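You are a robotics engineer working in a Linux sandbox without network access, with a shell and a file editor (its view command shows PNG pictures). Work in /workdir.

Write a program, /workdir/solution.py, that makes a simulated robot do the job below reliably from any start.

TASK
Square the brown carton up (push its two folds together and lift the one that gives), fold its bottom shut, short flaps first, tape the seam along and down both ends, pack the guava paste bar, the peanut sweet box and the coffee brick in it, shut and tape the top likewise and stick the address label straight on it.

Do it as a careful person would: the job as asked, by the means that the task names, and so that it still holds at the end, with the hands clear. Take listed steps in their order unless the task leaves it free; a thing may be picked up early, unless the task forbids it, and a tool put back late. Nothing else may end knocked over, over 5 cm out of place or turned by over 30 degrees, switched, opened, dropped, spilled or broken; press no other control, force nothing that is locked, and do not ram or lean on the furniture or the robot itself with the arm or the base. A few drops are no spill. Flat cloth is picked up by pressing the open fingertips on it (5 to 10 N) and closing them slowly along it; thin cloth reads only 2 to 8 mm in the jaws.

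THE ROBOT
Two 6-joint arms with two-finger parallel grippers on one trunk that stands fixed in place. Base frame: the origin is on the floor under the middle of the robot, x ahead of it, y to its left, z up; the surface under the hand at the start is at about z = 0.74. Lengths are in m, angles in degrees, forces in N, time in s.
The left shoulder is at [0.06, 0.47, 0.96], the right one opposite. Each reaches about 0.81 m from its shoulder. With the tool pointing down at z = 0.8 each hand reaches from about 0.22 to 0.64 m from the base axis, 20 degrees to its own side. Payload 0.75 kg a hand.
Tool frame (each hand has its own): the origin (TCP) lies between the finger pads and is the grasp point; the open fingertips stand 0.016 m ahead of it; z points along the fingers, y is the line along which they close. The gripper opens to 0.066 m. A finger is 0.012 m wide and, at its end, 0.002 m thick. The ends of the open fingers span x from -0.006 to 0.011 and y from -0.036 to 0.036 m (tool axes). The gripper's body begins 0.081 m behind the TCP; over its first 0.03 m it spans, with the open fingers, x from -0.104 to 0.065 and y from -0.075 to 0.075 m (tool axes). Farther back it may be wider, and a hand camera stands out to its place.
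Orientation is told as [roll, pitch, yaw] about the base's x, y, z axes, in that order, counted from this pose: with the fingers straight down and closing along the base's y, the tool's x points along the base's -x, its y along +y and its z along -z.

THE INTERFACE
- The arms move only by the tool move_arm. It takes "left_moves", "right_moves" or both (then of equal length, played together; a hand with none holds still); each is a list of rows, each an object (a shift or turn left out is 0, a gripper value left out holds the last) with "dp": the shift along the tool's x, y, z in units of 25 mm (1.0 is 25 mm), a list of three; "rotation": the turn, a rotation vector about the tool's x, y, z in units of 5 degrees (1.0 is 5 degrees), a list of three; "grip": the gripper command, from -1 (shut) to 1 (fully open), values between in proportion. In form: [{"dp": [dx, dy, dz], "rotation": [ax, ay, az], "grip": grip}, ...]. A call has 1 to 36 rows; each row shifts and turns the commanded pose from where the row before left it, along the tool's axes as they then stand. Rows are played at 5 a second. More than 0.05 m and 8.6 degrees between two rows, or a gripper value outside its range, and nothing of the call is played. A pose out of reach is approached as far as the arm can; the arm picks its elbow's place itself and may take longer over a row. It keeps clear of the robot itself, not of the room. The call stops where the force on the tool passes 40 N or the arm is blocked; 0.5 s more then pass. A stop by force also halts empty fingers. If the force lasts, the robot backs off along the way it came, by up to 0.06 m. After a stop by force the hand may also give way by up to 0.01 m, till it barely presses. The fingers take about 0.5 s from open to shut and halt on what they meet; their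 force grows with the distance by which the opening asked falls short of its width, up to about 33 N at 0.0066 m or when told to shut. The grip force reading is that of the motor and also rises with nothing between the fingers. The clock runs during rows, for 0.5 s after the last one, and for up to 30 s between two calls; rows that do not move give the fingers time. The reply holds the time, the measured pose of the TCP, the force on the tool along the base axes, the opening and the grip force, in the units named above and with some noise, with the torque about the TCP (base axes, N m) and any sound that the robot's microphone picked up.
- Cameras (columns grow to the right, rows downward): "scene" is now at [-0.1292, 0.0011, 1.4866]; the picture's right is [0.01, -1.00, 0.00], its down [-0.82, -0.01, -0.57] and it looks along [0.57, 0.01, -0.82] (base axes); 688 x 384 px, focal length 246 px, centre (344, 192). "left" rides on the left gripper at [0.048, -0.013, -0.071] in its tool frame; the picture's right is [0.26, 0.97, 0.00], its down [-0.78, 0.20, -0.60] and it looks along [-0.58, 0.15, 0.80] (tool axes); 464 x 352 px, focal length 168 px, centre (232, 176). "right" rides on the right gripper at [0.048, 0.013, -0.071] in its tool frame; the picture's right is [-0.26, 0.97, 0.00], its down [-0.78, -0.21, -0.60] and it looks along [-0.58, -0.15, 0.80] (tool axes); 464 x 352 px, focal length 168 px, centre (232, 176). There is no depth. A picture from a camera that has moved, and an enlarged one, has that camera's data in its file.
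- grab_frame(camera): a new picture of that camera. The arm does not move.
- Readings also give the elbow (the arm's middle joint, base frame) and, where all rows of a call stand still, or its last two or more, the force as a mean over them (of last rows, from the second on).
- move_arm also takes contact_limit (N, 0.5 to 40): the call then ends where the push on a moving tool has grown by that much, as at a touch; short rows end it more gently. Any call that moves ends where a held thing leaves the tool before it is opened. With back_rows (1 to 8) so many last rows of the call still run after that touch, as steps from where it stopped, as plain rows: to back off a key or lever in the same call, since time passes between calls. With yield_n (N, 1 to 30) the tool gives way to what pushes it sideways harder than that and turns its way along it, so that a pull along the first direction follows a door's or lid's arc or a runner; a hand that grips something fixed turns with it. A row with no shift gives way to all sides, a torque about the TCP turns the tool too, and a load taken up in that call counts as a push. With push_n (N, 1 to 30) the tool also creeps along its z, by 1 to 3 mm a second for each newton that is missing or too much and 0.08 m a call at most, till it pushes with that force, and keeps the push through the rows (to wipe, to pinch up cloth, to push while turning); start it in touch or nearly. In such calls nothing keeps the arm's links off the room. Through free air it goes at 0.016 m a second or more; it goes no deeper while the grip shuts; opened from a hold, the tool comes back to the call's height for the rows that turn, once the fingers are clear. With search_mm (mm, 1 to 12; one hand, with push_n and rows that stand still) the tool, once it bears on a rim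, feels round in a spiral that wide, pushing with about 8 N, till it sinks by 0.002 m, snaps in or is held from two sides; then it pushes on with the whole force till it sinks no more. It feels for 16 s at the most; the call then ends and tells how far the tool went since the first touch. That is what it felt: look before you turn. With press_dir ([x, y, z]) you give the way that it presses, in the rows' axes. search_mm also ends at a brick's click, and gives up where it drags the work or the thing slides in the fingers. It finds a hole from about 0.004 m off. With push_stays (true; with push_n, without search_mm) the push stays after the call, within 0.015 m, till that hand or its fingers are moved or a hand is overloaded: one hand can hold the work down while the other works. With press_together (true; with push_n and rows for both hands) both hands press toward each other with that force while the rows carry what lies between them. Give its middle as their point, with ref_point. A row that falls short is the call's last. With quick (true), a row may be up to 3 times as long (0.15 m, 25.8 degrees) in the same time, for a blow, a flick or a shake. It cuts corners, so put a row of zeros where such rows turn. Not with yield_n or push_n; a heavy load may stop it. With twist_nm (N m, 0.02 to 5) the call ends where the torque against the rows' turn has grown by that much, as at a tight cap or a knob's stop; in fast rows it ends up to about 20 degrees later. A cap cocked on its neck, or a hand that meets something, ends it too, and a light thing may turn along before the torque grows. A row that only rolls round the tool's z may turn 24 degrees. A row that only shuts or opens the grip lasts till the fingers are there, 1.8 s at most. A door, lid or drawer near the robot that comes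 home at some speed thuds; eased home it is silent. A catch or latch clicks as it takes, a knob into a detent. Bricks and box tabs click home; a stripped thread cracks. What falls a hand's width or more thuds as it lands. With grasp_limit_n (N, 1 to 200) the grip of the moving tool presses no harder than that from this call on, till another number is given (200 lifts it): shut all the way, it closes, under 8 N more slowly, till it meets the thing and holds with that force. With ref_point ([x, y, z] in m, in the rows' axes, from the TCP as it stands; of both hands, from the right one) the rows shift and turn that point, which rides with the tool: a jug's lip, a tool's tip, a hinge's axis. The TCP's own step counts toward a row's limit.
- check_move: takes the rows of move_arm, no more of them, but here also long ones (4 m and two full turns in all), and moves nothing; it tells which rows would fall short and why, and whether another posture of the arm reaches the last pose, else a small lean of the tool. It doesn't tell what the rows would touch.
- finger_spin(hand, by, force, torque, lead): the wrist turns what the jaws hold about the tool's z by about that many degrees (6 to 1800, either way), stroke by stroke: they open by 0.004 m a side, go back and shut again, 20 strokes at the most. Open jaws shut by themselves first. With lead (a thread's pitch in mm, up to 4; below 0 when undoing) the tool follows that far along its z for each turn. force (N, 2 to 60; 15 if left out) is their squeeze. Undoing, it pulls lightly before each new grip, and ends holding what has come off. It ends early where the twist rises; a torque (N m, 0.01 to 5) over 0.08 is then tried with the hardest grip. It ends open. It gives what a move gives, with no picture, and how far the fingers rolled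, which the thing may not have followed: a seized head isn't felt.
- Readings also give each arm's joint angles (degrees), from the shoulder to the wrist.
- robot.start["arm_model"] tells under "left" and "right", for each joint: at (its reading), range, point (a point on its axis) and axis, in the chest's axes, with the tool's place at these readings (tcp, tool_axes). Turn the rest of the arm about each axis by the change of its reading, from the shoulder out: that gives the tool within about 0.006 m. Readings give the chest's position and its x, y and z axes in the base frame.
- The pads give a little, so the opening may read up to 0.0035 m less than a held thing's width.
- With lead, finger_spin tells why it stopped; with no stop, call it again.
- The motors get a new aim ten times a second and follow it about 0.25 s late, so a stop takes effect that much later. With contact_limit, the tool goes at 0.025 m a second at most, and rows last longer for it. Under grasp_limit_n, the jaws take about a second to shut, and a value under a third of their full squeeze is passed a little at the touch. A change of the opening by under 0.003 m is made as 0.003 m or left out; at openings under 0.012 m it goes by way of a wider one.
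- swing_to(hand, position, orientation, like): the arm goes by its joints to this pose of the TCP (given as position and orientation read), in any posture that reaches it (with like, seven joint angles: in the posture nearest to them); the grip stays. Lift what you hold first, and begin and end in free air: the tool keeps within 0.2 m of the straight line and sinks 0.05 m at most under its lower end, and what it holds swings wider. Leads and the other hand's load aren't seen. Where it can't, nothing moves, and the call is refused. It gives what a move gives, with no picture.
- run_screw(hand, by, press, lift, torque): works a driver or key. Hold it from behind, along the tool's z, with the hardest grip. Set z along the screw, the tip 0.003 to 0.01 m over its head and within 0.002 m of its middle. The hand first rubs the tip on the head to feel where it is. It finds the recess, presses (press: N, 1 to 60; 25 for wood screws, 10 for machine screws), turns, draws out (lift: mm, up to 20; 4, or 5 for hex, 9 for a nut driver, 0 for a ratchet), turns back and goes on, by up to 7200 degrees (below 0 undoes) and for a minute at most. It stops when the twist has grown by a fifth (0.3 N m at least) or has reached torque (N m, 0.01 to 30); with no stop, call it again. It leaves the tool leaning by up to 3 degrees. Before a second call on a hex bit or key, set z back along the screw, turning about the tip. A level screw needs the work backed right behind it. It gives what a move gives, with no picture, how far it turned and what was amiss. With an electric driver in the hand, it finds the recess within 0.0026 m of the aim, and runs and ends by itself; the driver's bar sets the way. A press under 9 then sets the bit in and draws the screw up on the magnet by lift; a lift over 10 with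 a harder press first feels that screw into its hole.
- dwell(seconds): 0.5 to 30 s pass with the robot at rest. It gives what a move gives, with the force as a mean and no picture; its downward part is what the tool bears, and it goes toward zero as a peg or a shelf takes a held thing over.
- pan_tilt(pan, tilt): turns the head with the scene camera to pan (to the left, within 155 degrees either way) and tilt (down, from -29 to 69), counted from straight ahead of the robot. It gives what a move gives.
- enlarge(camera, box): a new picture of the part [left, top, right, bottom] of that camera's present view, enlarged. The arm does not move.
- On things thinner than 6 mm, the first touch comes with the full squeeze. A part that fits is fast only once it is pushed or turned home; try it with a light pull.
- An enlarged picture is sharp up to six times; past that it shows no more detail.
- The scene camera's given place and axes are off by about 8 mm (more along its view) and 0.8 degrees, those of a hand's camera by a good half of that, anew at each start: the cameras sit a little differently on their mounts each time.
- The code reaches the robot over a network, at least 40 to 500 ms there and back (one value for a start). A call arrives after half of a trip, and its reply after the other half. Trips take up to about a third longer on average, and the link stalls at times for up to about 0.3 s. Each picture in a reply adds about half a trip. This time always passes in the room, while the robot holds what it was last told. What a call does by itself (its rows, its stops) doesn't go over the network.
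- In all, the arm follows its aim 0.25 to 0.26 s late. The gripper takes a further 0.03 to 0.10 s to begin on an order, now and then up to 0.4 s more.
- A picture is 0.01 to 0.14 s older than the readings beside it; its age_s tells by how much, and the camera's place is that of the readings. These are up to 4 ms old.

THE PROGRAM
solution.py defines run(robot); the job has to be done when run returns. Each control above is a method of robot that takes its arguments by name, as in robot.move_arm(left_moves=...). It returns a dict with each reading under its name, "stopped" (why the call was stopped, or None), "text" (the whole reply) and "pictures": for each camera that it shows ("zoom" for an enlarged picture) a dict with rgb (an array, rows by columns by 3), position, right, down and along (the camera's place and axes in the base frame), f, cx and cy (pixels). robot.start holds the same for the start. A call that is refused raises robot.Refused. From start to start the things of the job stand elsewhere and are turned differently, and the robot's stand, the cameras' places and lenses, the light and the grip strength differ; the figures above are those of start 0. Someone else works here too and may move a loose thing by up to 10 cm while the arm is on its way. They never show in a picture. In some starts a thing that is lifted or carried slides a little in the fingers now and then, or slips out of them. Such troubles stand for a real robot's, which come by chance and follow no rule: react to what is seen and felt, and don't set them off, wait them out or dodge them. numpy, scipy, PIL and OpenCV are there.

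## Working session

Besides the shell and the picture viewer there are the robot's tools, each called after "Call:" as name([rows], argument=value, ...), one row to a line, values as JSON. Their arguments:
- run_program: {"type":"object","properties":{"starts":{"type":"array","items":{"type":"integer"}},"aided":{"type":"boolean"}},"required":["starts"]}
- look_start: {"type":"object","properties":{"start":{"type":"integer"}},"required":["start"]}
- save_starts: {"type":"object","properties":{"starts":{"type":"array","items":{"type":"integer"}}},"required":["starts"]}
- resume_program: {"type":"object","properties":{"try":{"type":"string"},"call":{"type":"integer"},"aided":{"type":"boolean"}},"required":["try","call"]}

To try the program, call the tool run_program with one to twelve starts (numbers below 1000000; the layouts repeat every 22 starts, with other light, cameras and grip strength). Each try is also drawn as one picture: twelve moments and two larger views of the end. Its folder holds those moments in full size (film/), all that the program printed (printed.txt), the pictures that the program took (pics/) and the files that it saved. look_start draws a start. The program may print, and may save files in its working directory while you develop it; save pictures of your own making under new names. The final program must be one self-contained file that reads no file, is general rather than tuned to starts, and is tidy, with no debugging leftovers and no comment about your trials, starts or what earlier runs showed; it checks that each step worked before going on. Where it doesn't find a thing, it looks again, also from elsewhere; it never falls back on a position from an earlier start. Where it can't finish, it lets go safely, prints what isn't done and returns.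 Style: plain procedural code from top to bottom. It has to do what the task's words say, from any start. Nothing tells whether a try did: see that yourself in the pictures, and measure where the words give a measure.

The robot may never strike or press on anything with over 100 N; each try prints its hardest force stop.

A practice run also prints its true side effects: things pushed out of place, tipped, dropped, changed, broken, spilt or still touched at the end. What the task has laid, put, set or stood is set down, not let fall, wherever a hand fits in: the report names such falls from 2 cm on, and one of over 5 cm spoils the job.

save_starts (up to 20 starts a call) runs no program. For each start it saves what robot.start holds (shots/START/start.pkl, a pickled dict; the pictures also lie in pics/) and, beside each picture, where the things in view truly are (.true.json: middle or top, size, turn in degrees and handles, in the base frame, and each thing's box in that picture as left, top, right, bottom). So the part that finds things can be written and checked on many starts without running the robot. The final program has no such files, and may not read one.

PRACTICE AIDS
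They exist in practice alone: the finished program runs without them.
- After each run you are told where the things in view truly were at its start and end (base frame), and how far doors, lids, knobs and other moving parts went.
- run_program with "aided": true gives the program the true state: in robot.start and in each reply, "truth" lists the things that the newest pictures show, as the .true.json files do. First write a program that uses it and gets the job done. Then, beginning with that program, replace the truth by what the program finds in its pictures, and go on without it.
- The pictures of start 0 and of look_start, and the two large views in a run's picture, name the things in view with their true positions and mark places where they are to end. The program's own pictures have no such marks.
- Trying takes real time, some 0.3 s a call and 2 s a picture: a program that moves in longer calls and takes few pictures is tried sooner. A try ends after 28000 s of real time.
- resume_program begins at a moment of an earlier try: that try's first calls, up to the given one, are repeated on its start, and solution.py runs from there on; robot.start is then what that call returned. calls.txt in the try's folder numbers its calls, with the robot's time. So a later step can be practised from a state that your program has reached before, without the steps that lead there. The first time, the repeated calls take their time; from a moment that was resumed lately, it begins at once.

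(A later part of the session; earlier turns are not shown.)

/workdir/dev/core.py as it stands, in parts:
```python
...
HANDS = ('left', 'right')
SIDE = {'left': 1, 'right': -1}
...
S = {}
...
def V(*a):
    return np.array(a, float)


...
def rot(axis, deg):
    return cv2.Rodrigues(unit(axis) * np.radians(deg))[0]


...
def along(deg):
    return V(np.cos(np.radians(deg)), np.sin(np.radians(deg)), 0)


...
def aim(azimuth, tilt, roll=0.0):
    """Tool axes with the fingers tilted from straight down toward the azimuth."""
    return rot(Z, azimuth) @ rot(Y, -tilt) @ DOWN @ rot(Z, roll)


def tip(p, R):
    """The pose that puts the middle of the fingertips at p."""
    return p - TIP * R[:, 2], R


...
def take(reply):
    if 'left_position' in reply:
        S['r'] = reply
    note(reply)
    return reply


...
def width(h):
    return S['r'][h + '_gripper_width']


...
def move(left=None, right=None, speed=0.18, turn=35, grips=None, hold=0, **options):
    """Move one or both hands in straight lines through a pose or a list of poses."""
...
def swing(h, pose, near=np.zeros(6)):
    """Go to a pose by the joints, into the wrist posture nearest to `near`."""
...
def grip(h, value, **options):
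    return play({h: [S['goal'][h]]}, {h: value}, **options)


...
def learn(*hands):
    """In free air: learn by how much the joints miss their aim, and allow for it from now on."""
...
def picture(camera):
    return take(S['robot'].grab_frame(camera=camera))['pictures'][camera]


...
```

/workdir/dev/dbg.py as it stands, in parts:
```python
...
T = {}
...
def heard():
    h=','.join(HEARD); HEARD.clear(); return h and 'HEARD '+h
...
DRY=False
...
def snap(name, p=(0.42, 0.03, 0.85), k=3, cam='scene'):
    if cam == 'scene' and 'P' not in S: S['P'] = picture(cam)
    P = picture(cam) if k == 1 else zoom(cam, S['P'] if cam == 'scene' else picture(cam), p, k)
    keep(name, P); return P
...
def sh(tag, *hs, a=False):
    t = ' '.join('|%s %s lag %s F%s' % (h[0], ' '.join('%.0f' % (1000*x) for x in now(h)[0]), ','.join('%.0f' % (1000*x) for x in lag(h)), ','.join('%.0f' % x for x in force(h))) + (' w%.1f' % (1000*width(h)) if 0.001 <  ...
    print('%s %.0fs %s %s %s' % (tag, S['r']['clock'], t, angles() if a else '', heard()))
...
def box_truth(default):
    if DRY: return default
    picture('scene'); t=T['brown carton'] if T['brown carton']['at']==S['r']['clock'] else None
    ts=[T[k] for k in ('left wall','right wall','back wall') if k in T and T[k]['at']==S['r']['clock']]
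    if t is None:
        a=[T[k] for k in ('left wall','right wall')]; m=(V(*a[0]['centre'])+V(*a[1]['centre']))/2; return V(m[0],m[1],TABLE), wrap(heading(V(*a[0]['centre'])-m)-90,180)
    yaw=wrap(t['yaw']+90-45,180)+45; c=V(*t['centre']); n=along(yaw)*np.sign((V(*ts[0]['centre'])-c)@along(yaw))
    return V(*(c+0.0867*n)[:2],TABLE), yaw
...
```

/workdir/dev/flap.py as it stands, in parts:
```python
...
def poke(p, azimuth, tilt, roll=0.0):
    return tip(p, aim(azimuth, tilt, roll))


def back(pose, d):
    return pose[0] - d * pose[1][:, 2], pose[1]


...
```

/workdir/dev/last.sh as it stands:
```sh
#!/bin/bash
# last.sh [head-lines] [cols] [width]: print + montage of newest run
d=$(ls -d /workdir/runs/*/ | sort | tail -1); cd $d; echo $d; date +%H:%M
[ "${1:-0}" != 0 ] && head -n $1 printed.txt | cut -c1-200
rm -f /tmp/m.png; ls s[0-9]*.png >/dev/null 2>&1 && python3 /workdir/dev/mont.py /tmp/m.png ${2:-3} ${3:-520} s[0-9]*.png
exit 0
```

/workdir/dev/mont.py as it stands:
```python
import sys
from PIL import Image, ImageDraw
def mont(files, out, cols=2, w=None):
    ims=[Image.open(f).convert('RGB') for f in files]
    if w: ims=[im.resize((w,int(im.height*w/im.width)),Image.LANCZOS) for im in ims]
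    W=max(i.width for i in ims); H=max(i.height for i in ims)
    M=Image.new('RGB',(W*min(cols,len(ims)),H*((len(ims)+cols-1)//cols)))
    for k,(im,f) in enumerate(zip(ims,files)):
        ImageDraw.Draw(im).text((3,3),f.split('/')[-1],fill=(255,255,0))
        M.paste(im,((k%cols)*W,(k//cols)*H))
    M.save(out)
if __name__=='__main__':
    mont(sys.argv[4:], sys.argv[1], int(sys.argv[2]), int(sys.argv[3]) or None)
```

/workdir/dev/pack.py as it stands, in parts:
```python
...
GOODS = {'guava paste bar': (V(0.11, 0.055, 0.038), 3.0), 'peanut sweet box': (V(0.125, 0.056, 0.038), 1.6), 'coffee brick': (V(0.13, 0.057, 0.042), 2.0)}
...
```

Call:
resume_program(try="068_start5", call=216, aided=true)

```text
start 5: the program ran to its end; ended at 496 s after 105 calls; force stops 0; side effects: yd guava broken; picture: runs/071_start5/film.png
truly, at the start (base frame, m): brown carton middle [0.386, 0.149, 0.742], turned -90.0 degrees; guava paste bar middle [0.328, 0.419, 0.759], turned 126.0 degrees; brown carton inside top [0.342, 0.149, 0.828], turned -90.0 degrees; peanut sweet box middle [0.555, 0.333, 0.759], turned -58.0 degrees; coffee brick middle [0.679, 0.294, 0.761], turned -110.0 degrees; address label middle [0.41, -0.486, 0.815], turned -89.0 degrees; brown carton left wall middle [0.386, 0.184, 0.749], turned to 2.0 degrees (shut 90.0, open 0.0); brown carton left top flap middle [0.476, 0.185, 0.749], turned to 0.0 degrees (shut 90.0, open 0.0); brown carton left bottom flap middle [0.296, 0.184, 0.749], turned to 0.0 degrees (shut 90.0, open 0.0); brown carton back bottom flap middle [0.293, -0.021, 0.752], turned to 0.0 degrees (shut 90.0, open 0.0); brown carton front top flap middle [0.48, 0.149, 0.742], turned to 0.0 degrees (shut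 90.0, open 0.0); brown carton back wall middle [0.387, -0.021, 0.752], turned to 178.0 degrees (shut 90.0, open 0.0); brown carton front bottom flap middle [0.293, 0.148, 0.742], turned to 0.0 degrees (shut 90.0, open 0.0); brown carton back top flap middle [0.481, -0.02, 0.752], turned to 0.0 degrees (shut 90.0, open 0.0)
truly, at the end (base frame, m): brown carton middle [0.51, 0.005, 0.792], turned -93.0 degrees; guava paste bar middle [0.433, -0.071, 0.766], turned 3.0 degrees; brown carton inside top [0.423, 0.01, 0.748], turned -93.0 degrees; peanut sweet box middle [0.436, 0.095, 0.766], turned -7.0 degrees; coffee brick middle [0.439, 0.014, 0.765], turned -2.0 degrees; address label middle [0.41, -0.486, 0.815], turned -89.0 degrees; brown carton left top flap middle [0.429, 0.131, 0.882], turned to -1.5 degrees (shut 90.0, open 0.0); brown carton left wall middle [0.429, 0.13, 0.792], turned to 89.1 degrees (shut 90.0, open 0.0); label feeder middle [0.436, -0.485, 0.777], turned -89.0 degrees; brown carton right top flap middle [0.416, -0.113, 0.882], turned to -0.1 degrees (shut 90.0, open 0.0); brown carton front top flap middle [0.511, 0.005, 0.886], turned to -1.4 degrees (shut 90.0, open 0.0); brown carton back top flap middle [0.336, 0.012, 0.886], turned to -0.4 degrees (shut 90.0, open 0.0); red tape gun middle [0.501, -0.308, 0.769], turned -4.0 degrees; brown carton left bottom flap middle [0.428, 0.087, 0.746], turned to 89.9 degrees (shut 90.0, open 0.0); brown carton right wall middle [0.416, -0.113, 0.792], turned to 89.1 degrees (shut 90.0, open 0.0); brown carton back wall middle [0.336, 0.012, 0.792], turned to 90.9 degrees (shut 90.0, open 0.0)
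truly, parts that move: brown carton left wall turns from 90 (shut) to 0 (open) degrees: 2 at the start, 2 to 89.1 on the way, 89.1 at the end; brown carton left top flap turns from 90 (shut) to 0 (open) degrees: 0 at the start, -2.2 to 0 on the way, -1.5 at the end; brown carton left bottom flap turns from 90 (shut) to 0 (open) degrees: 0 at the start, 0 to 90 on the way, 89.9 at the end; brown carton back bottom flap turns from 90 (shut) to 0 (open) degrees: 0 at the start, 0 to 90.2 on the way, 90.2 at the end; brown carton front top flap turns from 90 (shut) to 0 (open) degrees: 0 at the start, -1.4 to 0.4 on the way, -1.4 at the end; brown carton back wall turns from 90 (shut) to 0 (open) degrees: 178 at the start, 90.9 to 178 on the way, 90.9 at the end; brown carton front bottom flap turns from 90 (shut) to 0 (open) degrees: 0 at the start, 0 to 90.1 on the way, 90.1 at the end; brown carton back top flap turns from 90 (shut) to 0 (open) degrees: 0 at the start, -0.4 to 0 on the way, -0.4 at the end
guava paste bar [0.328, 0.419, 0.759] 126.0 0 True
over 408s |l 328 418 816 lag 1,-0,-1 F0,-1,3  
round 410s |l 330 418 777 lag -0,-1,-2 F2,-0,3  
shut 411s |l 330 418 777 lag -1,-1,-2 F-3,-0,5 w48.2  HEARD crack
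28.0
up 414s |l 352 400 994 lag -2,-3,1 F1,-0,-7 w48.2  
     box [422.  10.] -3.0 item [-93. 384. 236.] -51 tilt 1 
entry 419s |l 422 44 975 lag -0,1,2 F0,-1,0 w48.2  
     box [422.  10.] -3.0 item [ -1.  35. 217.] -1 tilt 13 
in 422s |l 426 -3 834 lag -0,-2,3 F8,-12,-6 w48.2  
     box [422.  10.] -3.0 item [  6. -10.  76.] 1 tilt 12 
down 425s |l 427 -64 792 lag -0,-1,-1 F-7,10,0 w48.2  
     box [422.  10.] -3.0 item [ 13. -75.  37.] 1 tilt 28 
out 429s |l 444 48 973 lag -2,-3,-1 F8,-11,0  
     box [422.  10.] -3.0 item [ 15. -81.  26.] 7 tilt 0 
peanut sweet box [0.555, 0.333, 0.759] -58.0 0 True
over 436s |l 554 336 815 lag 0,-1,0 F1,0,4  
round 438s |l 555 336 776 lag -1,-1,-1 F1,0,3  
shut 439s |l 554 335 776 lag -1,-1,-1 F-1,1,6 w53.8  
32.5
up 442s |l 507 340 993 lag 1,-0,2 F1,-0,-6 w53.8  
     box [422.  10.] -3.0 item [ 69. 333. 236.] -55 tilt 0 
entry 447s |l 423 45 976 lag -1,1,1 F1,-1,1 w53.8  
     box [422.  10.] -3.0 item [  2.  37. 216.] -1 tilt 10 
in 450s |l 425 22 838 lag 2,1,-1 F-7,12,-0 w53.8  
     box [422.  10.] -3.0 item [ 5. 21. 78.] 1 tilt 11 
down 453s |l 431 76 799 lag 3,7,-7 F7,-13,-2 w53.8  
     box [422.  10.] -3.0 item [ 7. 81. 39.] 1 tilt 25 
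out 457s |l 442 48 972 lag 0,-3,-0 F6,-8,-1  
     box [422.  10.] -3.0 item [ 8. 86. 26.] -3 tilt 0 
coffee brick [0.679, 0.294, 0.761] -110.0 0 True
on 464s |l 676 296 801 lag -5,1,-2 F-2,0,7 w32.7  
drawn 467s |l 568 324 800 lag -11,4,1 F8,-2,9 w32.7  
coffee brick [0.573, 0.324, 0.761] -88.0 0 True
over 473s |l 574 328 814 lag -1,-2,1 F-0,-1,3  
round 474s |l 571 327 773 lag 2,-1,2 F-4,1,2  
shut 476s |l 571 327 773 lag 2,-1,2 F-6,0,4 w56.4  
33.5
up 479s |l 523 333 992 lag -2,1,3 F1,-1,-6 w56.4  
     box [422.  10.] -3.0 item [ 85. 324. 240.] -85 tilt 0 
entry 484s |l 421 44 973 lag 1,2,4 F0,-2,1 w56.4  
     box [422.  10.] -3.0 item [  1.  36. 216.] -1 tilt 11 
in 487s |l 426 11 840 lag 1,-2,-3 F1,-1,1 w56.4  
     box [423.  10.] -3.0 item [ 7.  7. 83.] 1 tilt 4 
down 489s |l 434 9 786 lag -3,0,-4 F-6,10,1 w56.4  
     box [423.  10.] -3.0 item [15.  5. 29.] 1 tilt 4 
out 494s |l 444 47 974 lag -2,-3,-2 F8,-11,-1  
     box [423.  10.] -3.0 item [15.  5. 25.] 1 tilt 0
```

```bash
cd /workdir/dev && ./last.sh 0 4 400
```

```text
/workdir/runs/071_start5/
05:08
```

View /tmp/m.png

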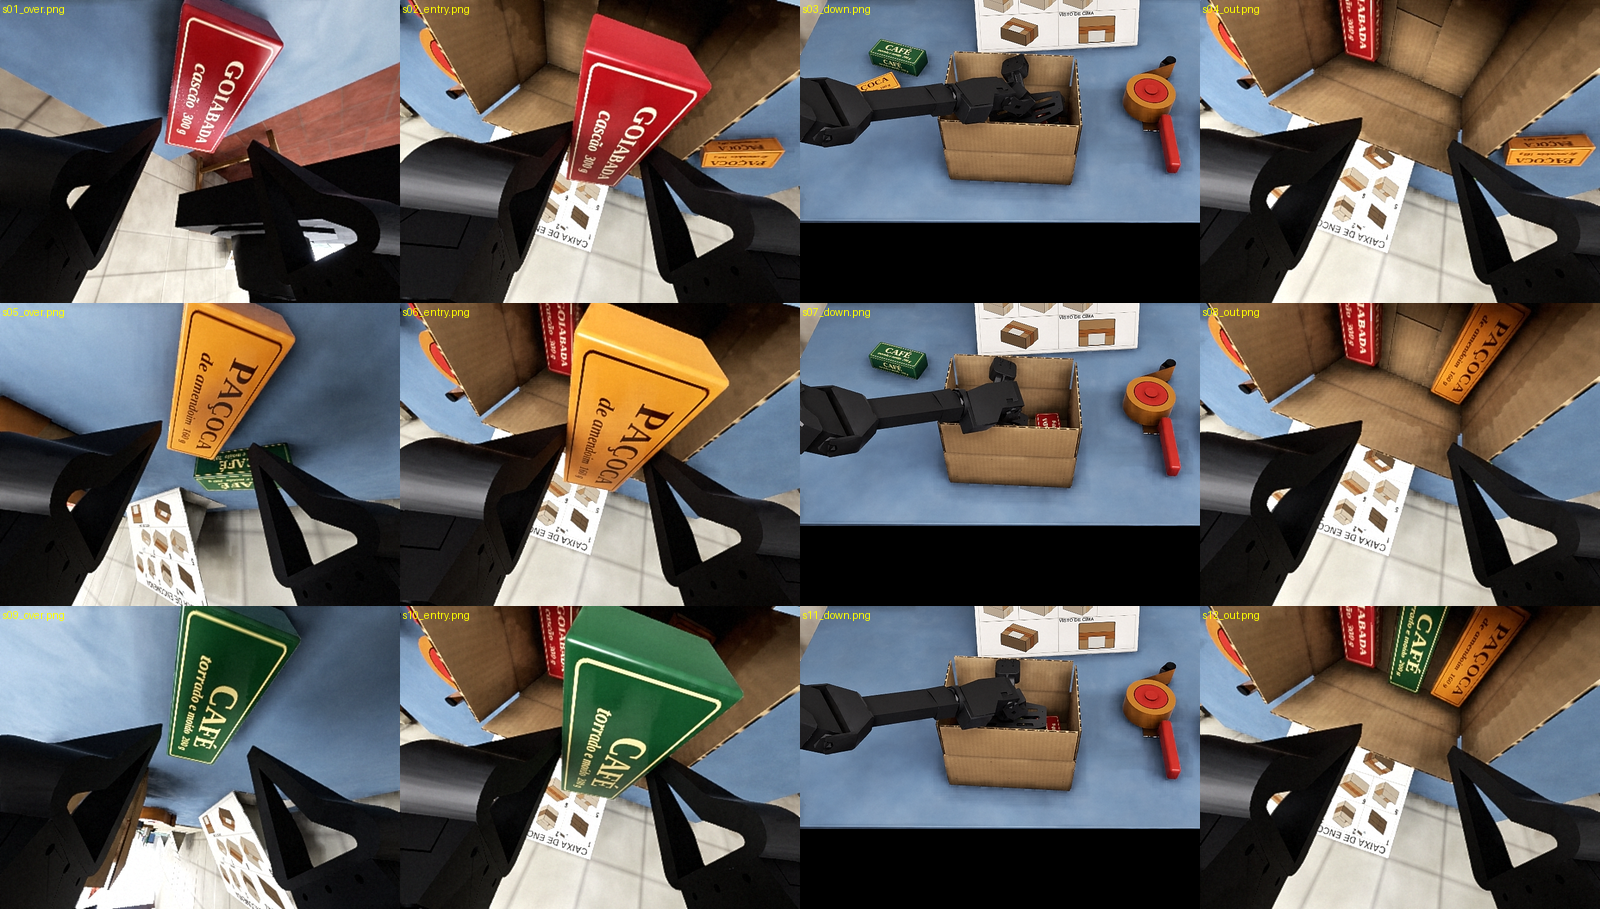

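```bash
cd /workdir/dev
grep -n "move_arm" ../runs/071_start5/calls.txt | sed -n '/21[7-9]\|22[0-9]/p' | tail -12 | tr '\n' ';'; tail -1 ../runs/071_start5/calls.txt
cat > e29.py <<'EOF'
def main(robot):
    for f in (8,10,12,14,16,18,20,23,26):
        grip('left',-1,grasp_limit_n=f); take(robot.dwell(seconds=2)); print(f,S['r']['left_grip_force'],width('left'),heard())
EOF
cat core.py dbg.py flap.py pack.py e29.py > ../solution.py
```

```text
79:79 222.6 s move_arm;80:80 226.8 s move_arm;81:81 227.8 s move_arm;82:82 229.2 s move_arm;217:217 398.9 s move_arm;221:221 406.2 s move_arm;222:222 407.4 s move_arm;223:223 408.2 s move_arm;225:225 409.6 s move_arm;226:226 411.2 s move_arm;227:227 412.6 s move_arm;228:228 413.9 s move_arm;321 495.5 s move_arm
```

Call:
resume_program(try="071_start5", call=225, aided=true)

```text
start 5: the program ran to its end; ended at 443 s after 18 calls; force stops 0; side effects: yd guava is still touched; picture: runs/072_start5/film.png
truly, at the start (base frame, m): brown carton middle [0.386, 0.149, 0.742], turned -90.0 degrees; guava paste bar middle [0.328, 0.419, 0.759], turned 126.0 degrees; brown carton inside top [0.342, 0.149, 0.828], turned -90.0 degrees; peanut sweet box middle [0.555, 0.333, 0.759], turned -58.0 degrees; coffee brick middle [0.679, 0.294, 0.761], turned -110.0 degrees; address label middle [0.41, -0.486, 0.815], turned -89.0 degrees; brown carton left wall middle [0.386, 0.184, 0.749], turned to 2.0 degrees (shut 90.0, open 0.0); brown carton left top flap middle [0.476, 0.185, 0.749], turned to 0.0 degrees (shut 90.0, open 0.0); brown carton left bottom flap middle [0.296, 0.184, 0.749], turned to 0.0 degrees (shut 90.0, open 0.0); brown carton back bottom flap middle [0.293, -0.021, 0.752],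 turned to 0.0 degrees (shut 90.0, open 0.0); brown carton front top flap middle [0.48, 0.149, 0.742], turned to 0.0 degrees (shut 90.0, open 0.0); brown carton back wall middle [0.387, -0.021, 0.752], turned to 178.0 degrees (shut 90.0, open 0.0); brown carton front bottom flap middle [0.293, 0.148, 0.742], turned to 0.0 degrees (shut 90.0, open 0.0); brown carton back top flap middle [0.481, -0.02, 0.752], turned to 0.0 degrees (shut 90.0, open 0.0)
truly, at the end (base frame, m): brown carton middle [0.509, 0.005, 0.792], turned -93.0 degrees; guava paste bar middle [0.327, 0.418, 0.759], turned 126.0 degrees; peanut sweet box middle [0.555, 0.333, 0.759], turned -58.0 degrees; coffee brick middle [0.679, 0.294, 0.761], turned -110.0 degrees; address label middle [0.41, -0.486, 0.815], turned -89.0 degrees; label feeder middle [0.436, -0.485, 0.777], turned -89.0 degrees; brown carton right top flap middle [0.416, -0.114, 0.882], turned to -0.1 degrees (shut 90.0, open 0.0); red tape gun middle [0.501, -0.308, 0.769], turned -4.0 degrees; brown carton right wall middle [0.416, -0.114, 0.792], turned to 89.1 degrees (shut 90.0, open 0.0); brown carton left wall middle [0.428, 0.13, 0.792], turned to 89.1 degrees (shut 90.0, open 0.0); brown carton left top flap middle [0.428, 0.13, 0.882], turned to -0.0 degrees (shut 90.0, open 0.0); brown carton left bottom flap middle [0.426, 0.087, 0.746], turned to 90.0 degrees (shut 90.0, open 0.0); brown carton right bottom flap middle [0.417, -0.071, 0.746], turned to 90.0 degrees (shut 90.0, open 0.0); brown carton back top flap middle [0.335, 0.011, 0.886], turned to -0.4 degrees (shut 90.0, open 0.0); brown carton front top flap middle [0.508, 0.005, 0.886], turned to 0.4 degrees (shut 90.0, open 0.0); brown carton back wall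 middle [0.335, 0.011, 0.792], turned to 90.9 degrees (shut 90.0, open 0.0)
truly, parts that move: brown carton left wall turns from 90 (shut) to 0 (open) degrees: 2 at the start, 2 to 89.1 on the way, 89.1 at the end; brown carton left top flap turns from 90 (shut) to 0 (open) degrees: 0 at the start, 0 to 0 on the way, -0 at the end; brown carton left bottom flap turns from 90 (shut) to 0 (open) degrees: 0 at the start, 0 to 90 on the way, 90 at the end; brown carton back bottom flap turns from 90 (shut) to 0 (open) degrees: 0 at the start, 0 to 90.2 on the way, 90.2 at the end; brown carton front top flap turns from 90 (shut) to 0 (open) degrees: 0 at the start, 0 to 0.4 on the way, 0.4 at the end; brown carton back wall turns from 90 (shut) to 0 (open) degrees: 178 at the start, 90.9 to 178 on the way, 90.9 at the end; brown carton front bottom flap turns from 90 (shut) to 0 (open) degrees: 0 at the start, 0 to 0 on the way, 0 at the end; brown carton back top flap turns from 90 (shut) to 0 (open) degrees: 0 at the start, -0.4 to 0 on the way, -0.4 at the end
8 6.5 0.0545 
10 9.0 0.0541 
12 9.7 0.0538 
14 12.2 0.0538 
16 15.9 0.0535 
18 15.8 0.0535 
20 18.7 0.0531 
23 19.1 0.0531 
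26 23.4 0.0521
```

```bash
cd /workdir/dev
sed -i 's/grasp_limit_n=200); sh(.shut.,.left.)/grasp_limit_n=14); sh("shut","left")/' pack.py
cat > e30.py <<'EOF'
def main(robot):
    m,yaw=box_truth((V(0.423,0.01,0.74),-3)); rim=0.1025
    left = along(yaw + 90)
    def hands(angle, lift=0.0):
        a = np.radians(angle)
        e, z = 0.122 - 0.048 * np.sin(a) + 0.005 * np.cos(a), rim - 0.003 + 0.048 * np.cos(a) + 0.005 * np.sin(a) + lift
        return {h: poke(m + side * e * left + z * Z, yaw - side * 90, np.interp(angle, (0, 90, 135), (55, 38, 29))) for h, side in zip(HANDS, (1, -1))}
    def way(*angles):
        return {h: [hands(a)[h] for a in angles] for h in HANDS}
    def fl(tag):
        if DRY: return
        picture('scene'); picture('left'); print(tag,round(S['r']['clock']),[(T[k]['now'],T[k]['at']==S['r']['clock']) for k in ('left top flap','right top flap')],heard())
    for h in HANDS: swing(h,back(hands(-40,0.03)[h],0.03))
    move(**hands(-40, 0.03), grips=dict.fromkeys(HANDS, -1),grasp_limit_n=200)
    move(**hands(-18), speed=0.05)
    learn(*HANDS)
    move(**way(0, 15, 30, 45), speed=0.06, push={'left': -3 * left - 2 * Z, 'right': 3 * left - 2 * Z})
    move(**way(60, 75, 90, 105), speed=0.06, push=dict.fromkeys(HANDS, -5 * Z))
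    for hold in (6,6,6,29,29):
        move(**way(120, 138), speed=0.05, push={'left': 4 * left - 5 * Z, 'right': -4 * left - 5 * Z}); fl('bent')
        take(robot.dwell(seconds=hold)); fl('held')
        move(**way(120, 100, 80,65), speed=0.08, push=dict.fromkeys(HANDS, 0 * Z)); fl('rest')
        take(robot.dwell(seconds=8)); fl('later')
        move(**way(90, 105), speed=0.06, push=dict.fromkeys(HANDS, -3 * Z))
    move(**way(80,65), speed=0.08, push=dict.fromkeys(HANDS, 0 * Z)); snap('short')
    if not DRY: print({k:T[k]['centre'] for k in GOODS})
EOF
cat core.py dbg.py flap.py pack.py e30.py > ../solution.py; python3 dry.py 2>&1 | cut -c1-150|head
```

```text
swing left [-15.  19. 108. -66.  61. 117.] 49
swing right [  20.   15.  115.   72.   53. -116.] 50
```

Call:
resume_program(try="071_start5", call=321, aided=true)

```text
start 5: the program ran to its end; ended at 657 s after 75 calls; force stops 0; side effects: yd guava broken; picture: runs/073_start5/film.png
truly, at the start (base frame, m): brown carton middle [0.386, 0.149, 0.742], turned -90.0 degrees; guava paste bar middle [0.328, 0.419, 0.759], turned 126.0 degrees; brown carton inside top [0.342, 0.149, 0.828], turned -90.0 degrees; peanut sweet box middle [0.555, 0.333, 0.759], turned -58.0 degrees; coffee brick middle [0.679, 0.294, 0.761], turned -110.0 degrees; address label middle [0.41, -0.486, 0.815], turned -89.0 degrees; brown carton left wall middle [0.386, 0.184, 0.749], turned to 2.0 degrees (shut 90.0, open 0.0); brown carton left top flap middle [0.476, 0.185, 0.749], turned to 0.0 degrees (shut 90.0, open 0.0); brown carton left bottom flap middle [0.296, 0.184, 0.749], turned to 0.0 degrees (shut 90.0, open 0.0); brown carton back bottom flap middle [0.293, -0.021, 0.752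], turned to 0.0 degrees (shut 90.0, open 0.0); brown carton front top flap middle [0.48, 0.149, 0.742], turned to 0.0 degrees (shut 90.0, open 0.0); brown carton back wall middle [0.387, -0.021, 0.752], turned to 178.0 degrees (shut 90.0, open 0.0); brown carton front bottom flap middle [0.293, 0.148, 0.742], turned to 0.0 degrees (shut 90.0, open 0.0); brown carton back top flap middle [0.481, -0.02, 0.752], turned to 0.0 degrees (shut 90.0, open 0.0)
truly, at the end (base frame, m): brown carton middle [0.51, 0.005, 0.792], turned -93.0 degrees; coffee brick middle [0.438, 0.014, 0.764], turned -2.0 degrees; address label middle [0.41, -0.486, 0.815], turned -89.0 degrees; brown carton left top flap middle [0.428, 0.088, 0.848], turned to 77.6 degrees (shut 90.0, open 0.0); brown carton right top flap middle [0.418, -0.071, 0.848], turned to 77.7 degrees (shut 90.0, open 0.0); brown carton left wall middle [0.429, 0.13, 0.792], turned to 89.1 degrees (shut 90.0, open 0.0); brown carton right wall middle [0.416, -0.113, 0.792], turned to 89.1 degrees (shut 90.0, open 0.0); brown carton front top flap middle [0.511, 0.005, 0.886], turned to -1.4 degrees (shut 90.0, open 0.0); brown carton back top flap middle [0.336, 0.012, 0.886], turned to -0.4 degrees (shut 90.0, open 0.0); brown carton left bottom flap middle [0.428, 0.087, 0.745], turned to 89.7 degrees (shut 90.0, open 0.0); brown carton back wall middle [0.336, 0.012, 0.792], turned to 90.9 degrees (shut 90.0, open 0.0); brown carton front bottom flap middle [0.466, 0.008, 0.742], turned to 90.0 degrees (shut 90.0, open 0.0); red tape gun middle [0.501, -0.308, 0.769], turned -4.0 degrees; leaflet middle [0.828, -0.103, 0.873], turned -85.0 degrees; label feeder middle [0.436, -0.485, 0.777], turned -89.0 degrees
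truly, parts that move: brown carton left wall turns from 90 (shut) to 0 (open) degrees: 2 at the start, 2 to 89.1 on the way, 89.1 at the end; brown carton left top flap turns from 90 (shut) to 0 (open) degrees: 0 at the start, -2.2 to 128.2 on the way, 77.6 at the end; brown carton left bottom flap turns from 90 (shut) to 0 (open) degrees: 0 at the start, 0 to 90 on the way, 89.7 at the end; brown carton back bottom flap turns from 90 (shut) to 0 (open) degrees: 0 at the start, 0 to 0 on the way, 0 at the end; brown carton front top flap turns from 90 (shut) to 0 (open) degrees: 0 at the start, -1.4 to 0.4 on the way, -1.4 at the end; brown carton back wall turns from 90 (shut) to 0 (open) degrees: 178 at the start, 90.9 to 178 on the way, 90.9 at the end; brown carton front bottom flap turns from 90 (shut) to 0 (open) degrees: 0 at the start, 0 to 90.1 on the way, 90 at the end; brown carton back top flap turns from 90 (shut) to 0 (open) degrees: 0 at the start, -0.4 to 0 on the way, -0.4 at the end
bent 509 [(127.9, True), (128.0, True)] 
held 516 [(128.0, True), (128.0, True)] 
rest 518 [(76.5, True), (76.4, True)] 
later 526 [(76.5, True), (76.4, True)] 
bent 529 [(128.0, True), (128.0, True)] 
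held 536 [(128.1, True), (128.1, True)] 
rest 538 [(77.5, True), (77.5, True)] 
later 547 [(77.5, True), (77.5, True)] 
bent 550 [(128.1, True), (128.1, True)] 
held 556 [(128.1, True), (128.2, True)] 
rest 558 [(77.6, True), (77.6, True)] 
later 567 [(77.6, True), (77.6, True)] 
bent 570 [(128.1, True), (128.1, True)] 
held 600 [(128.1, True), (128.2, True)] 
rest 602 [(77.6, True), (77.7, True)] 
later 610 [(77.6, True), (77.7, True)] 
bent 614 [(128.1, True), (128.1, True)] 
held 643 [(128.2, True), (128.2, True)] 
rest 645 [(77.6, True), (77.7, True)] 
later 654 [(77.6, True), (77.7, True)] 
{'guava paste bar': [0.433, -0.071, 0.766], 'peanut sweet box': [0.436, 0.095, 0.766], 'coffee brick': [0.438, 0.014, 0.764]}
```

```bash
cd /workdir/dev
tail -1 ../runs/073_start5/calls.txt; sed -n '/def fold_long/,$p' flap_pinch_old.py | head -50
```

```text
396 656.9 s enlarge
def fold_long(m, yaw, rim):
    def hands(angle, r=0.06, out=0.0):
        poses = {}
        for h, side, azimuth in (('left', 1, yaw + 200), ('right', -1, yaw)):
            a, n = np.radians(angle if side > 0 else max(angle, 40)), side * along(yaw)
            p = m + (0.087 + out - r * np.sin(a) + 0.005 * np.cos(a)) * n + (rim + r * np.cos(a) + 0.005 * np.sin(a)) * Z
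            poses[h] = poke(p, azimuth, 55)
        return poses
    def way(*angles):
        return {h: [hands(a)[h] for a in angles] for h in HANDS}
    move(**hands(0, out=0.04), grips={'left': -1, 'right': -1})
    move(**hands(0, out=0.015), speed=0.05); learn(*HANDS)
    for a in ((0,15,30,45),(60,75),(90,),(100,)):
        move(**way(*a), speed=0.05, hold=2); sh('fold%d'%a[-1],*HANDS,a=True); expect(lambda:max(np.linalg.norm(lag(h)) for h in HANDS)<0.035)
    snap('long')
    take(S['robot'].dwell(seconds=6))
    move(**way(75, 60, 45, 30), speed=0.06); sh('back',*HANDS,a=True); snap('back')
```

```bash
cd /workdir/dev && cat >> flap.py <<'EOF'


def start_long(m, yaw, rim):
    """Pinch the near long flap at both ends, with the inner fingers holding the short flaps down, and bend it over them."""
    def hands(lean, inset=0.083, up=0.0):
        return {h: tip(m - 0.0867 * along(yaw) + SIDE[h] * inset * along(yaw + 90) + (rim + 0.001 + up) * Z,
                       rot(along(yaw + 90), lean) @ aim(yaw - SIDE[h] * 90, 45)) for h in HANDS}
    def way(*steps):
        return {h: [hands(*s)[h] for s in steps] for h in HANDS}
    move(**{h: back(S['goal'][h], 0.11) for h in HANDS})
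    move(**hands(0, 0.15, 0.06), grips=dict.fromkeys(HANDS, 0.3))
    move(**hands(0, 0.092, 0.025), speed=0.06); learn(*HANDS)
    move(**hands(0, 0.085, 0.016), grips=dict.fromkeys(HANDS, -0.65), speed=0.03, hold=2); sh('fork',*HANDS,a=True)
    move(**hands(0), speed=0.03, push=dict.fromkeys(HANDS, -4 * Z)); sh('down',*HANDS,a=True)
    move(**hands(0), grips=dict.fromkeys(HANDS, -1), hold=3); sh('pinch',*HANDS,a=True); snap('pinch')
    for a in (20,40,58):
        move(**hands(a), turn=20, push=dict.fromkeys(HANDS, -4 * Z * (a<50))); sh('lean%d'%a,*HANDS,a=True)
    snap('leant')
    take(S['robot'].dwell(seconds=5))
    move(**hands(32, 0.083, 0.004), turn=25); sh('back',*HANDS,a=True)
    move(**hands(32, 0.09, 0.012), grips=dict.fromkeys(HANDS, -0.4), speed=0.02, hold=2)
    move(**hands(32, 0.17, 0.06), speed=0.1); sh('off',*HANDS,a=True); snap('off')
EOF
cat > e31.py <<'EOF'
def main(robot):
    m,yaw=box_truth((V(0.423,0.01,0.74),-3))
    if DRY:
        for h in HANDS: swing(h,poke(m+V(0,SIDE[h]*0.08,0.13),-90*SIDE[h],43))
    start_long(m,yaw,0.1025)
EOF
cat core.py dbg.py flap.py pack.py e31.py > ../solution.py; python3 dry.py 1 2>&1 | cut -c1-150|head -20
```

```text
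swing left [-33.  26.  99. -56.  44.  96.] 42
swing right [ 35.  28.  96.  55.  43. -93.] 40
start_long 501 l m=45 q=[-31  23 101 -55  46  95] q5min=46 dq4=2 | r m=44 q=[ 33  24  98  54  45 -92] q5min=45 dq4=2
start_long 502 l m=43 q=[-28   8 122 -61  47 108] q5min=47 dq4=5 | r m=40 q=[  35    6  125   66   38 -103] q5min=38 dq4=7
start_long 503 l m=43 q=[-29   9 122 -63  46 108] q5min=40 dq4=1 | r m=41 q=[  36    8  124   67   36 -103] q5min=31 dq4=1
start_long 504 l m=48 q=[-37  18 117 -69  39 111] q5min=39 dq4=1 | r m=47 q=[  43   17  118   74   31 -106] q5min=30 dq4=1
start_long 505 l m=47 q=[-37  21 117 -73  38 115] q5min=38 dq4=1 | r m=47 q=[  43   21  117   79   30 -112] q5min=30 dq4=1
start_long 506 l m=47 q=[-37  21 117 -73  38 115] q5min=38 dq4=0 | r m=47 q=[  43   21  117   79   30 -112] q5min=30 dq4=0
start_long 508 l m=40 q=[-33  28 107 -63  55  94] q5min=41 dq4=2 | r m=41 q=[ 38  27 108  69  48 -91] q5min=33 dq4=3
start_long 508 l m=31 q=[-30  37  96 -62  72  80] q5min=59 dq4=1 | r m=33 q=[ 34  35  99  68  65 -78] q5min=51 dq4=0
start_long 508 l m=23 q=[-29  45  87 -64  85  68] q5min=75 dq4=1 | r m=25 q=[ 32  43  92  70  78 -68] q5min=68 dq4=1
start_long 511 l m=25 q=[-29  43  89 -63  82  71] q5min=66 dq4=1 | r m=27 q=[ 32  41  93  69  75 -70] q5min=59 dq4=1
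start_long 512 l m=36 q=[-31  32 100 -61  66  85] q5min=66 dq4=0 | r m=37 q=[ 35  31 103  67  59 -82] q5min=59 dq4=0
start_long 513 l m=39 q=[-29  29 103 -60  68  85] q5min=68 dq4=1 | r m=41 q=[ 33  27 106  65  61 -82] q5min=61 dq4=1
```

Call:
resume_program(try="073_start5", call=396, aided=true)

```text
start 5: the program ran to its end; ended at 682 s after 18 calls; force stops 0; side effects: yd guava broken; yd carton back top is still touched; yd carton right top is still touched; picture: runs/074_start5/film.png
truly, at the start (base frame, m): brown carton middle [0.386, 0.149, 0.742], turned -90.0 degrees; guava paste bar middle [0.328, 0.419, 0.759], turned 126.0 degrees; brown carton inside top [0.342, 0.149, 0.828], turned -90.0 degrees; peanut sweet box middle [0.555, 0.333, 0.759], turned -58.0 degrees; coffee brick middle [0.679, 0.294, 0.761], turned -110.0 degrees; address label middle [0.41, -0.486, 0.815], turned -89.0 degrees; brown carton left wall middle [0.386, 0.184, 0.749], turned to 2.0 degrees (shut 90.0, open 0.0); brown carton left top flap middle [0.476, 0.185, 0.749], turned to 0.0 degrees (shut 90.0, open 0.0); brown carton left bottom flap middle [0.296, 0.184, 0.749], turned to 0.0 degrees (shut 90.0, open 0.0); brown carton back bottom flap middle [0.293, -0.021, 0.752], turned to 0.0 degrees (shut 90.0, open 0.0); brown carton front top flap middle [0.48, 0.149, 0.742], turned to 0.0 degrees (shut 90.0, open 0.0); brown carton back wall middle [0.387, -0.021, 0.752], turned to 178.0 degrees (shut 90.0, open 0.0); brown carton front bottom flap middle [0.293, 0.148, 0.742], turned to 0.0 degrees (shut 90.0, open 0.0); brown carton back top flap middle [0.481, -0.02, 0.752], turned to 0.0 degrees (shut 90.0, open 0.0)
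truly, at the end (base frame, m): brown carton middle [0.487, -0.075, 0.789], turned -89.0 degrees; guava paste bar middle [0.411, -0.155, 0.787], turned 6.0 degrees; peanut sweet box middle [0.401, 0.012, 0.789], turned -4.0 degrees; coffee brick middle [0.41, -0.069, 0.785], turned 1.0 degrees; address label middle [0.41, -0.486, 0.815], turned -89.0 degrees; brown carton right top flap middle [0.422, -0.154, 0.866], turned to 82.4 degrees (shut 90.0, open 0.0); brown carton back top flap middle [0.363, -0.076, 0.926], turned to 17.0 degrees (shut 90.0, open 0.0); brown carton right wall middle [0.406, -0.197, 0.816], turned to 90.0 degrees (shut 90.0, open 0.0); brown carton back wall middle [0.322, -0.076, 0.843], turned to 90.0 degrees (shut 90.0, open 0.0); brown carton right bottom flap middle [0.391, -0.154, 0.771], turned to 89.7 degrees (shut 90.0, open 0.0); brown carton back bottom flap middle [0.348, -0.076, 0.781], turned to 90.0 degrees (shut 90.0, open 0.0); brown carton left wall middle [0.403, 0.046, 0.816], turned to 90.0 degrees (shut 90.0, open 0.0); brown carton left top flap middle [0.42, 0.004, 0.866], turned to 81.8 degrees (shut 90.0, open 0.0); brown carton front top flap middle [0.517, -0.074, 0.878], turned to -1.3 degrees (shut 90.0, open 0.0); brown carton front bottom flap middle [0.431, -0.075, 0.754], turned to 90.0 degrees (shut 90.0, open 0.0); brown carton left bottom flap middle [0.389, 0.003, 0.771], turned to 89.7 degrees (shut 90.0, open 0.0)
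truly, parts that move: brown carton left wall turns from 90 (shut) to 0 (open) degrees: 2 at the start, 2 to 90 on the way, 90 at the end; brown carton left top flap turns from 90 (shut) to 0 (open) degrees: 0 at the start, -1.5 to 128.2 on the way, 81.8 at the end; brown carton left bottom flap turns from 90 (shut) to 0 (open) degrees: 0 at the start, 0 to 89.9 on the way, 89.7 at the end; brown carton back bottom flap turns from 90 (shut) to 0 (open) degrees: 0 at the start, 0 to 90.2 on the way, 90 at the end; brown carton front top flap turns from 90 (shut) to 0 (open) degrees: 0 at the start, -1.4 to 0 on the way, -1.3 at the end; brown carton back wall turns from 90 (shut) to 0 (open) degrees: 178 at the start, 90 to 178 on the way, 90 at the end; brown carton front bottom flap turns from 90 (shut) to 0 (open) degrees: 0 at the start, 0 to 90.1 on the way, 90 at the end; brown carton back top flap turns from 90 (shut) to 0 (open) degrees: 0 at the start, -0.4 to 50 on the way, 17 at the end
fork 663s |l 342 110 870 lag 0,0,1 F-5,4,3 w11.9 |r 330 -79 871 lag 1,-3,-1 F-5,-5,2 w11.9 ltf=78 rtf=78 in[428, 11, 748] -92.0 
down 664s |l 341 107 852 lag 1,1,2 F-4,2,4 w11.9 |r 330 -77 857 lag 2,-2,-2 F-1,-0,3 w11.9 ltf=94 rtf=83 in[429, 11, 748] -92.0 
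pinch 666s |l 341 107 852 lag 1,1,3 F-3,4,7 w2.6 |r 329 -78 855 lag 3,-2,-0 F-1,-1,5 w2.6 ltf=86 rtf=79 in[432, 11, 748] -92.0 
lean20 668s |l 347 110 850 lag -2,-2,3 F-5,2,2 w4.0 |r 334 -79 852 lag 2,-1,2 F-5,-1,3 w2.6 btf=15 rtf=82 in[432, 11, 748] -93.0 
lean40 669s |l 351 110 847 lag -2,-3,5 F-5,3,4 w5.0 |r 338 -82 848 lag 1,2,4 F-3,0,2 w2.6 btf=36 ltf=94 rtf=86 in[431, 9, 748] -93.0 
lean58 671s |l 359 110 854 lag -8,-2,-4 F-3,3,12 w2.6 |r 344 -82 852 lag -3,2,-2 F-3,-1,11 w2.6 btf=50 ltf=106 rtf=107 in[430, 9, 752] -93.0 
back 678s |l 349 109 855 lag -1,-1,2 F7,-4,-7 w2.6 |r 334 -82 852 lag 4,2,4 F8,6,-6 w2.6 btf=31 ltf=85 rtf=85 in[427, 8, 749] -93.0 
off 682s |l 354 197 910 lag -2,-3,3 F8,-3,-4 w19.5 |r 331 -171 902 lag 2,4,10 F8,5,-10 w20.1 btf=17 ltf=82 rtf=82 in[391, -75, 774] -89.0
```

```bash
cd /workdir/dev && ./last.sh 0 3 600
```

```text
/workdir/runs/074_start5/
05:21
```

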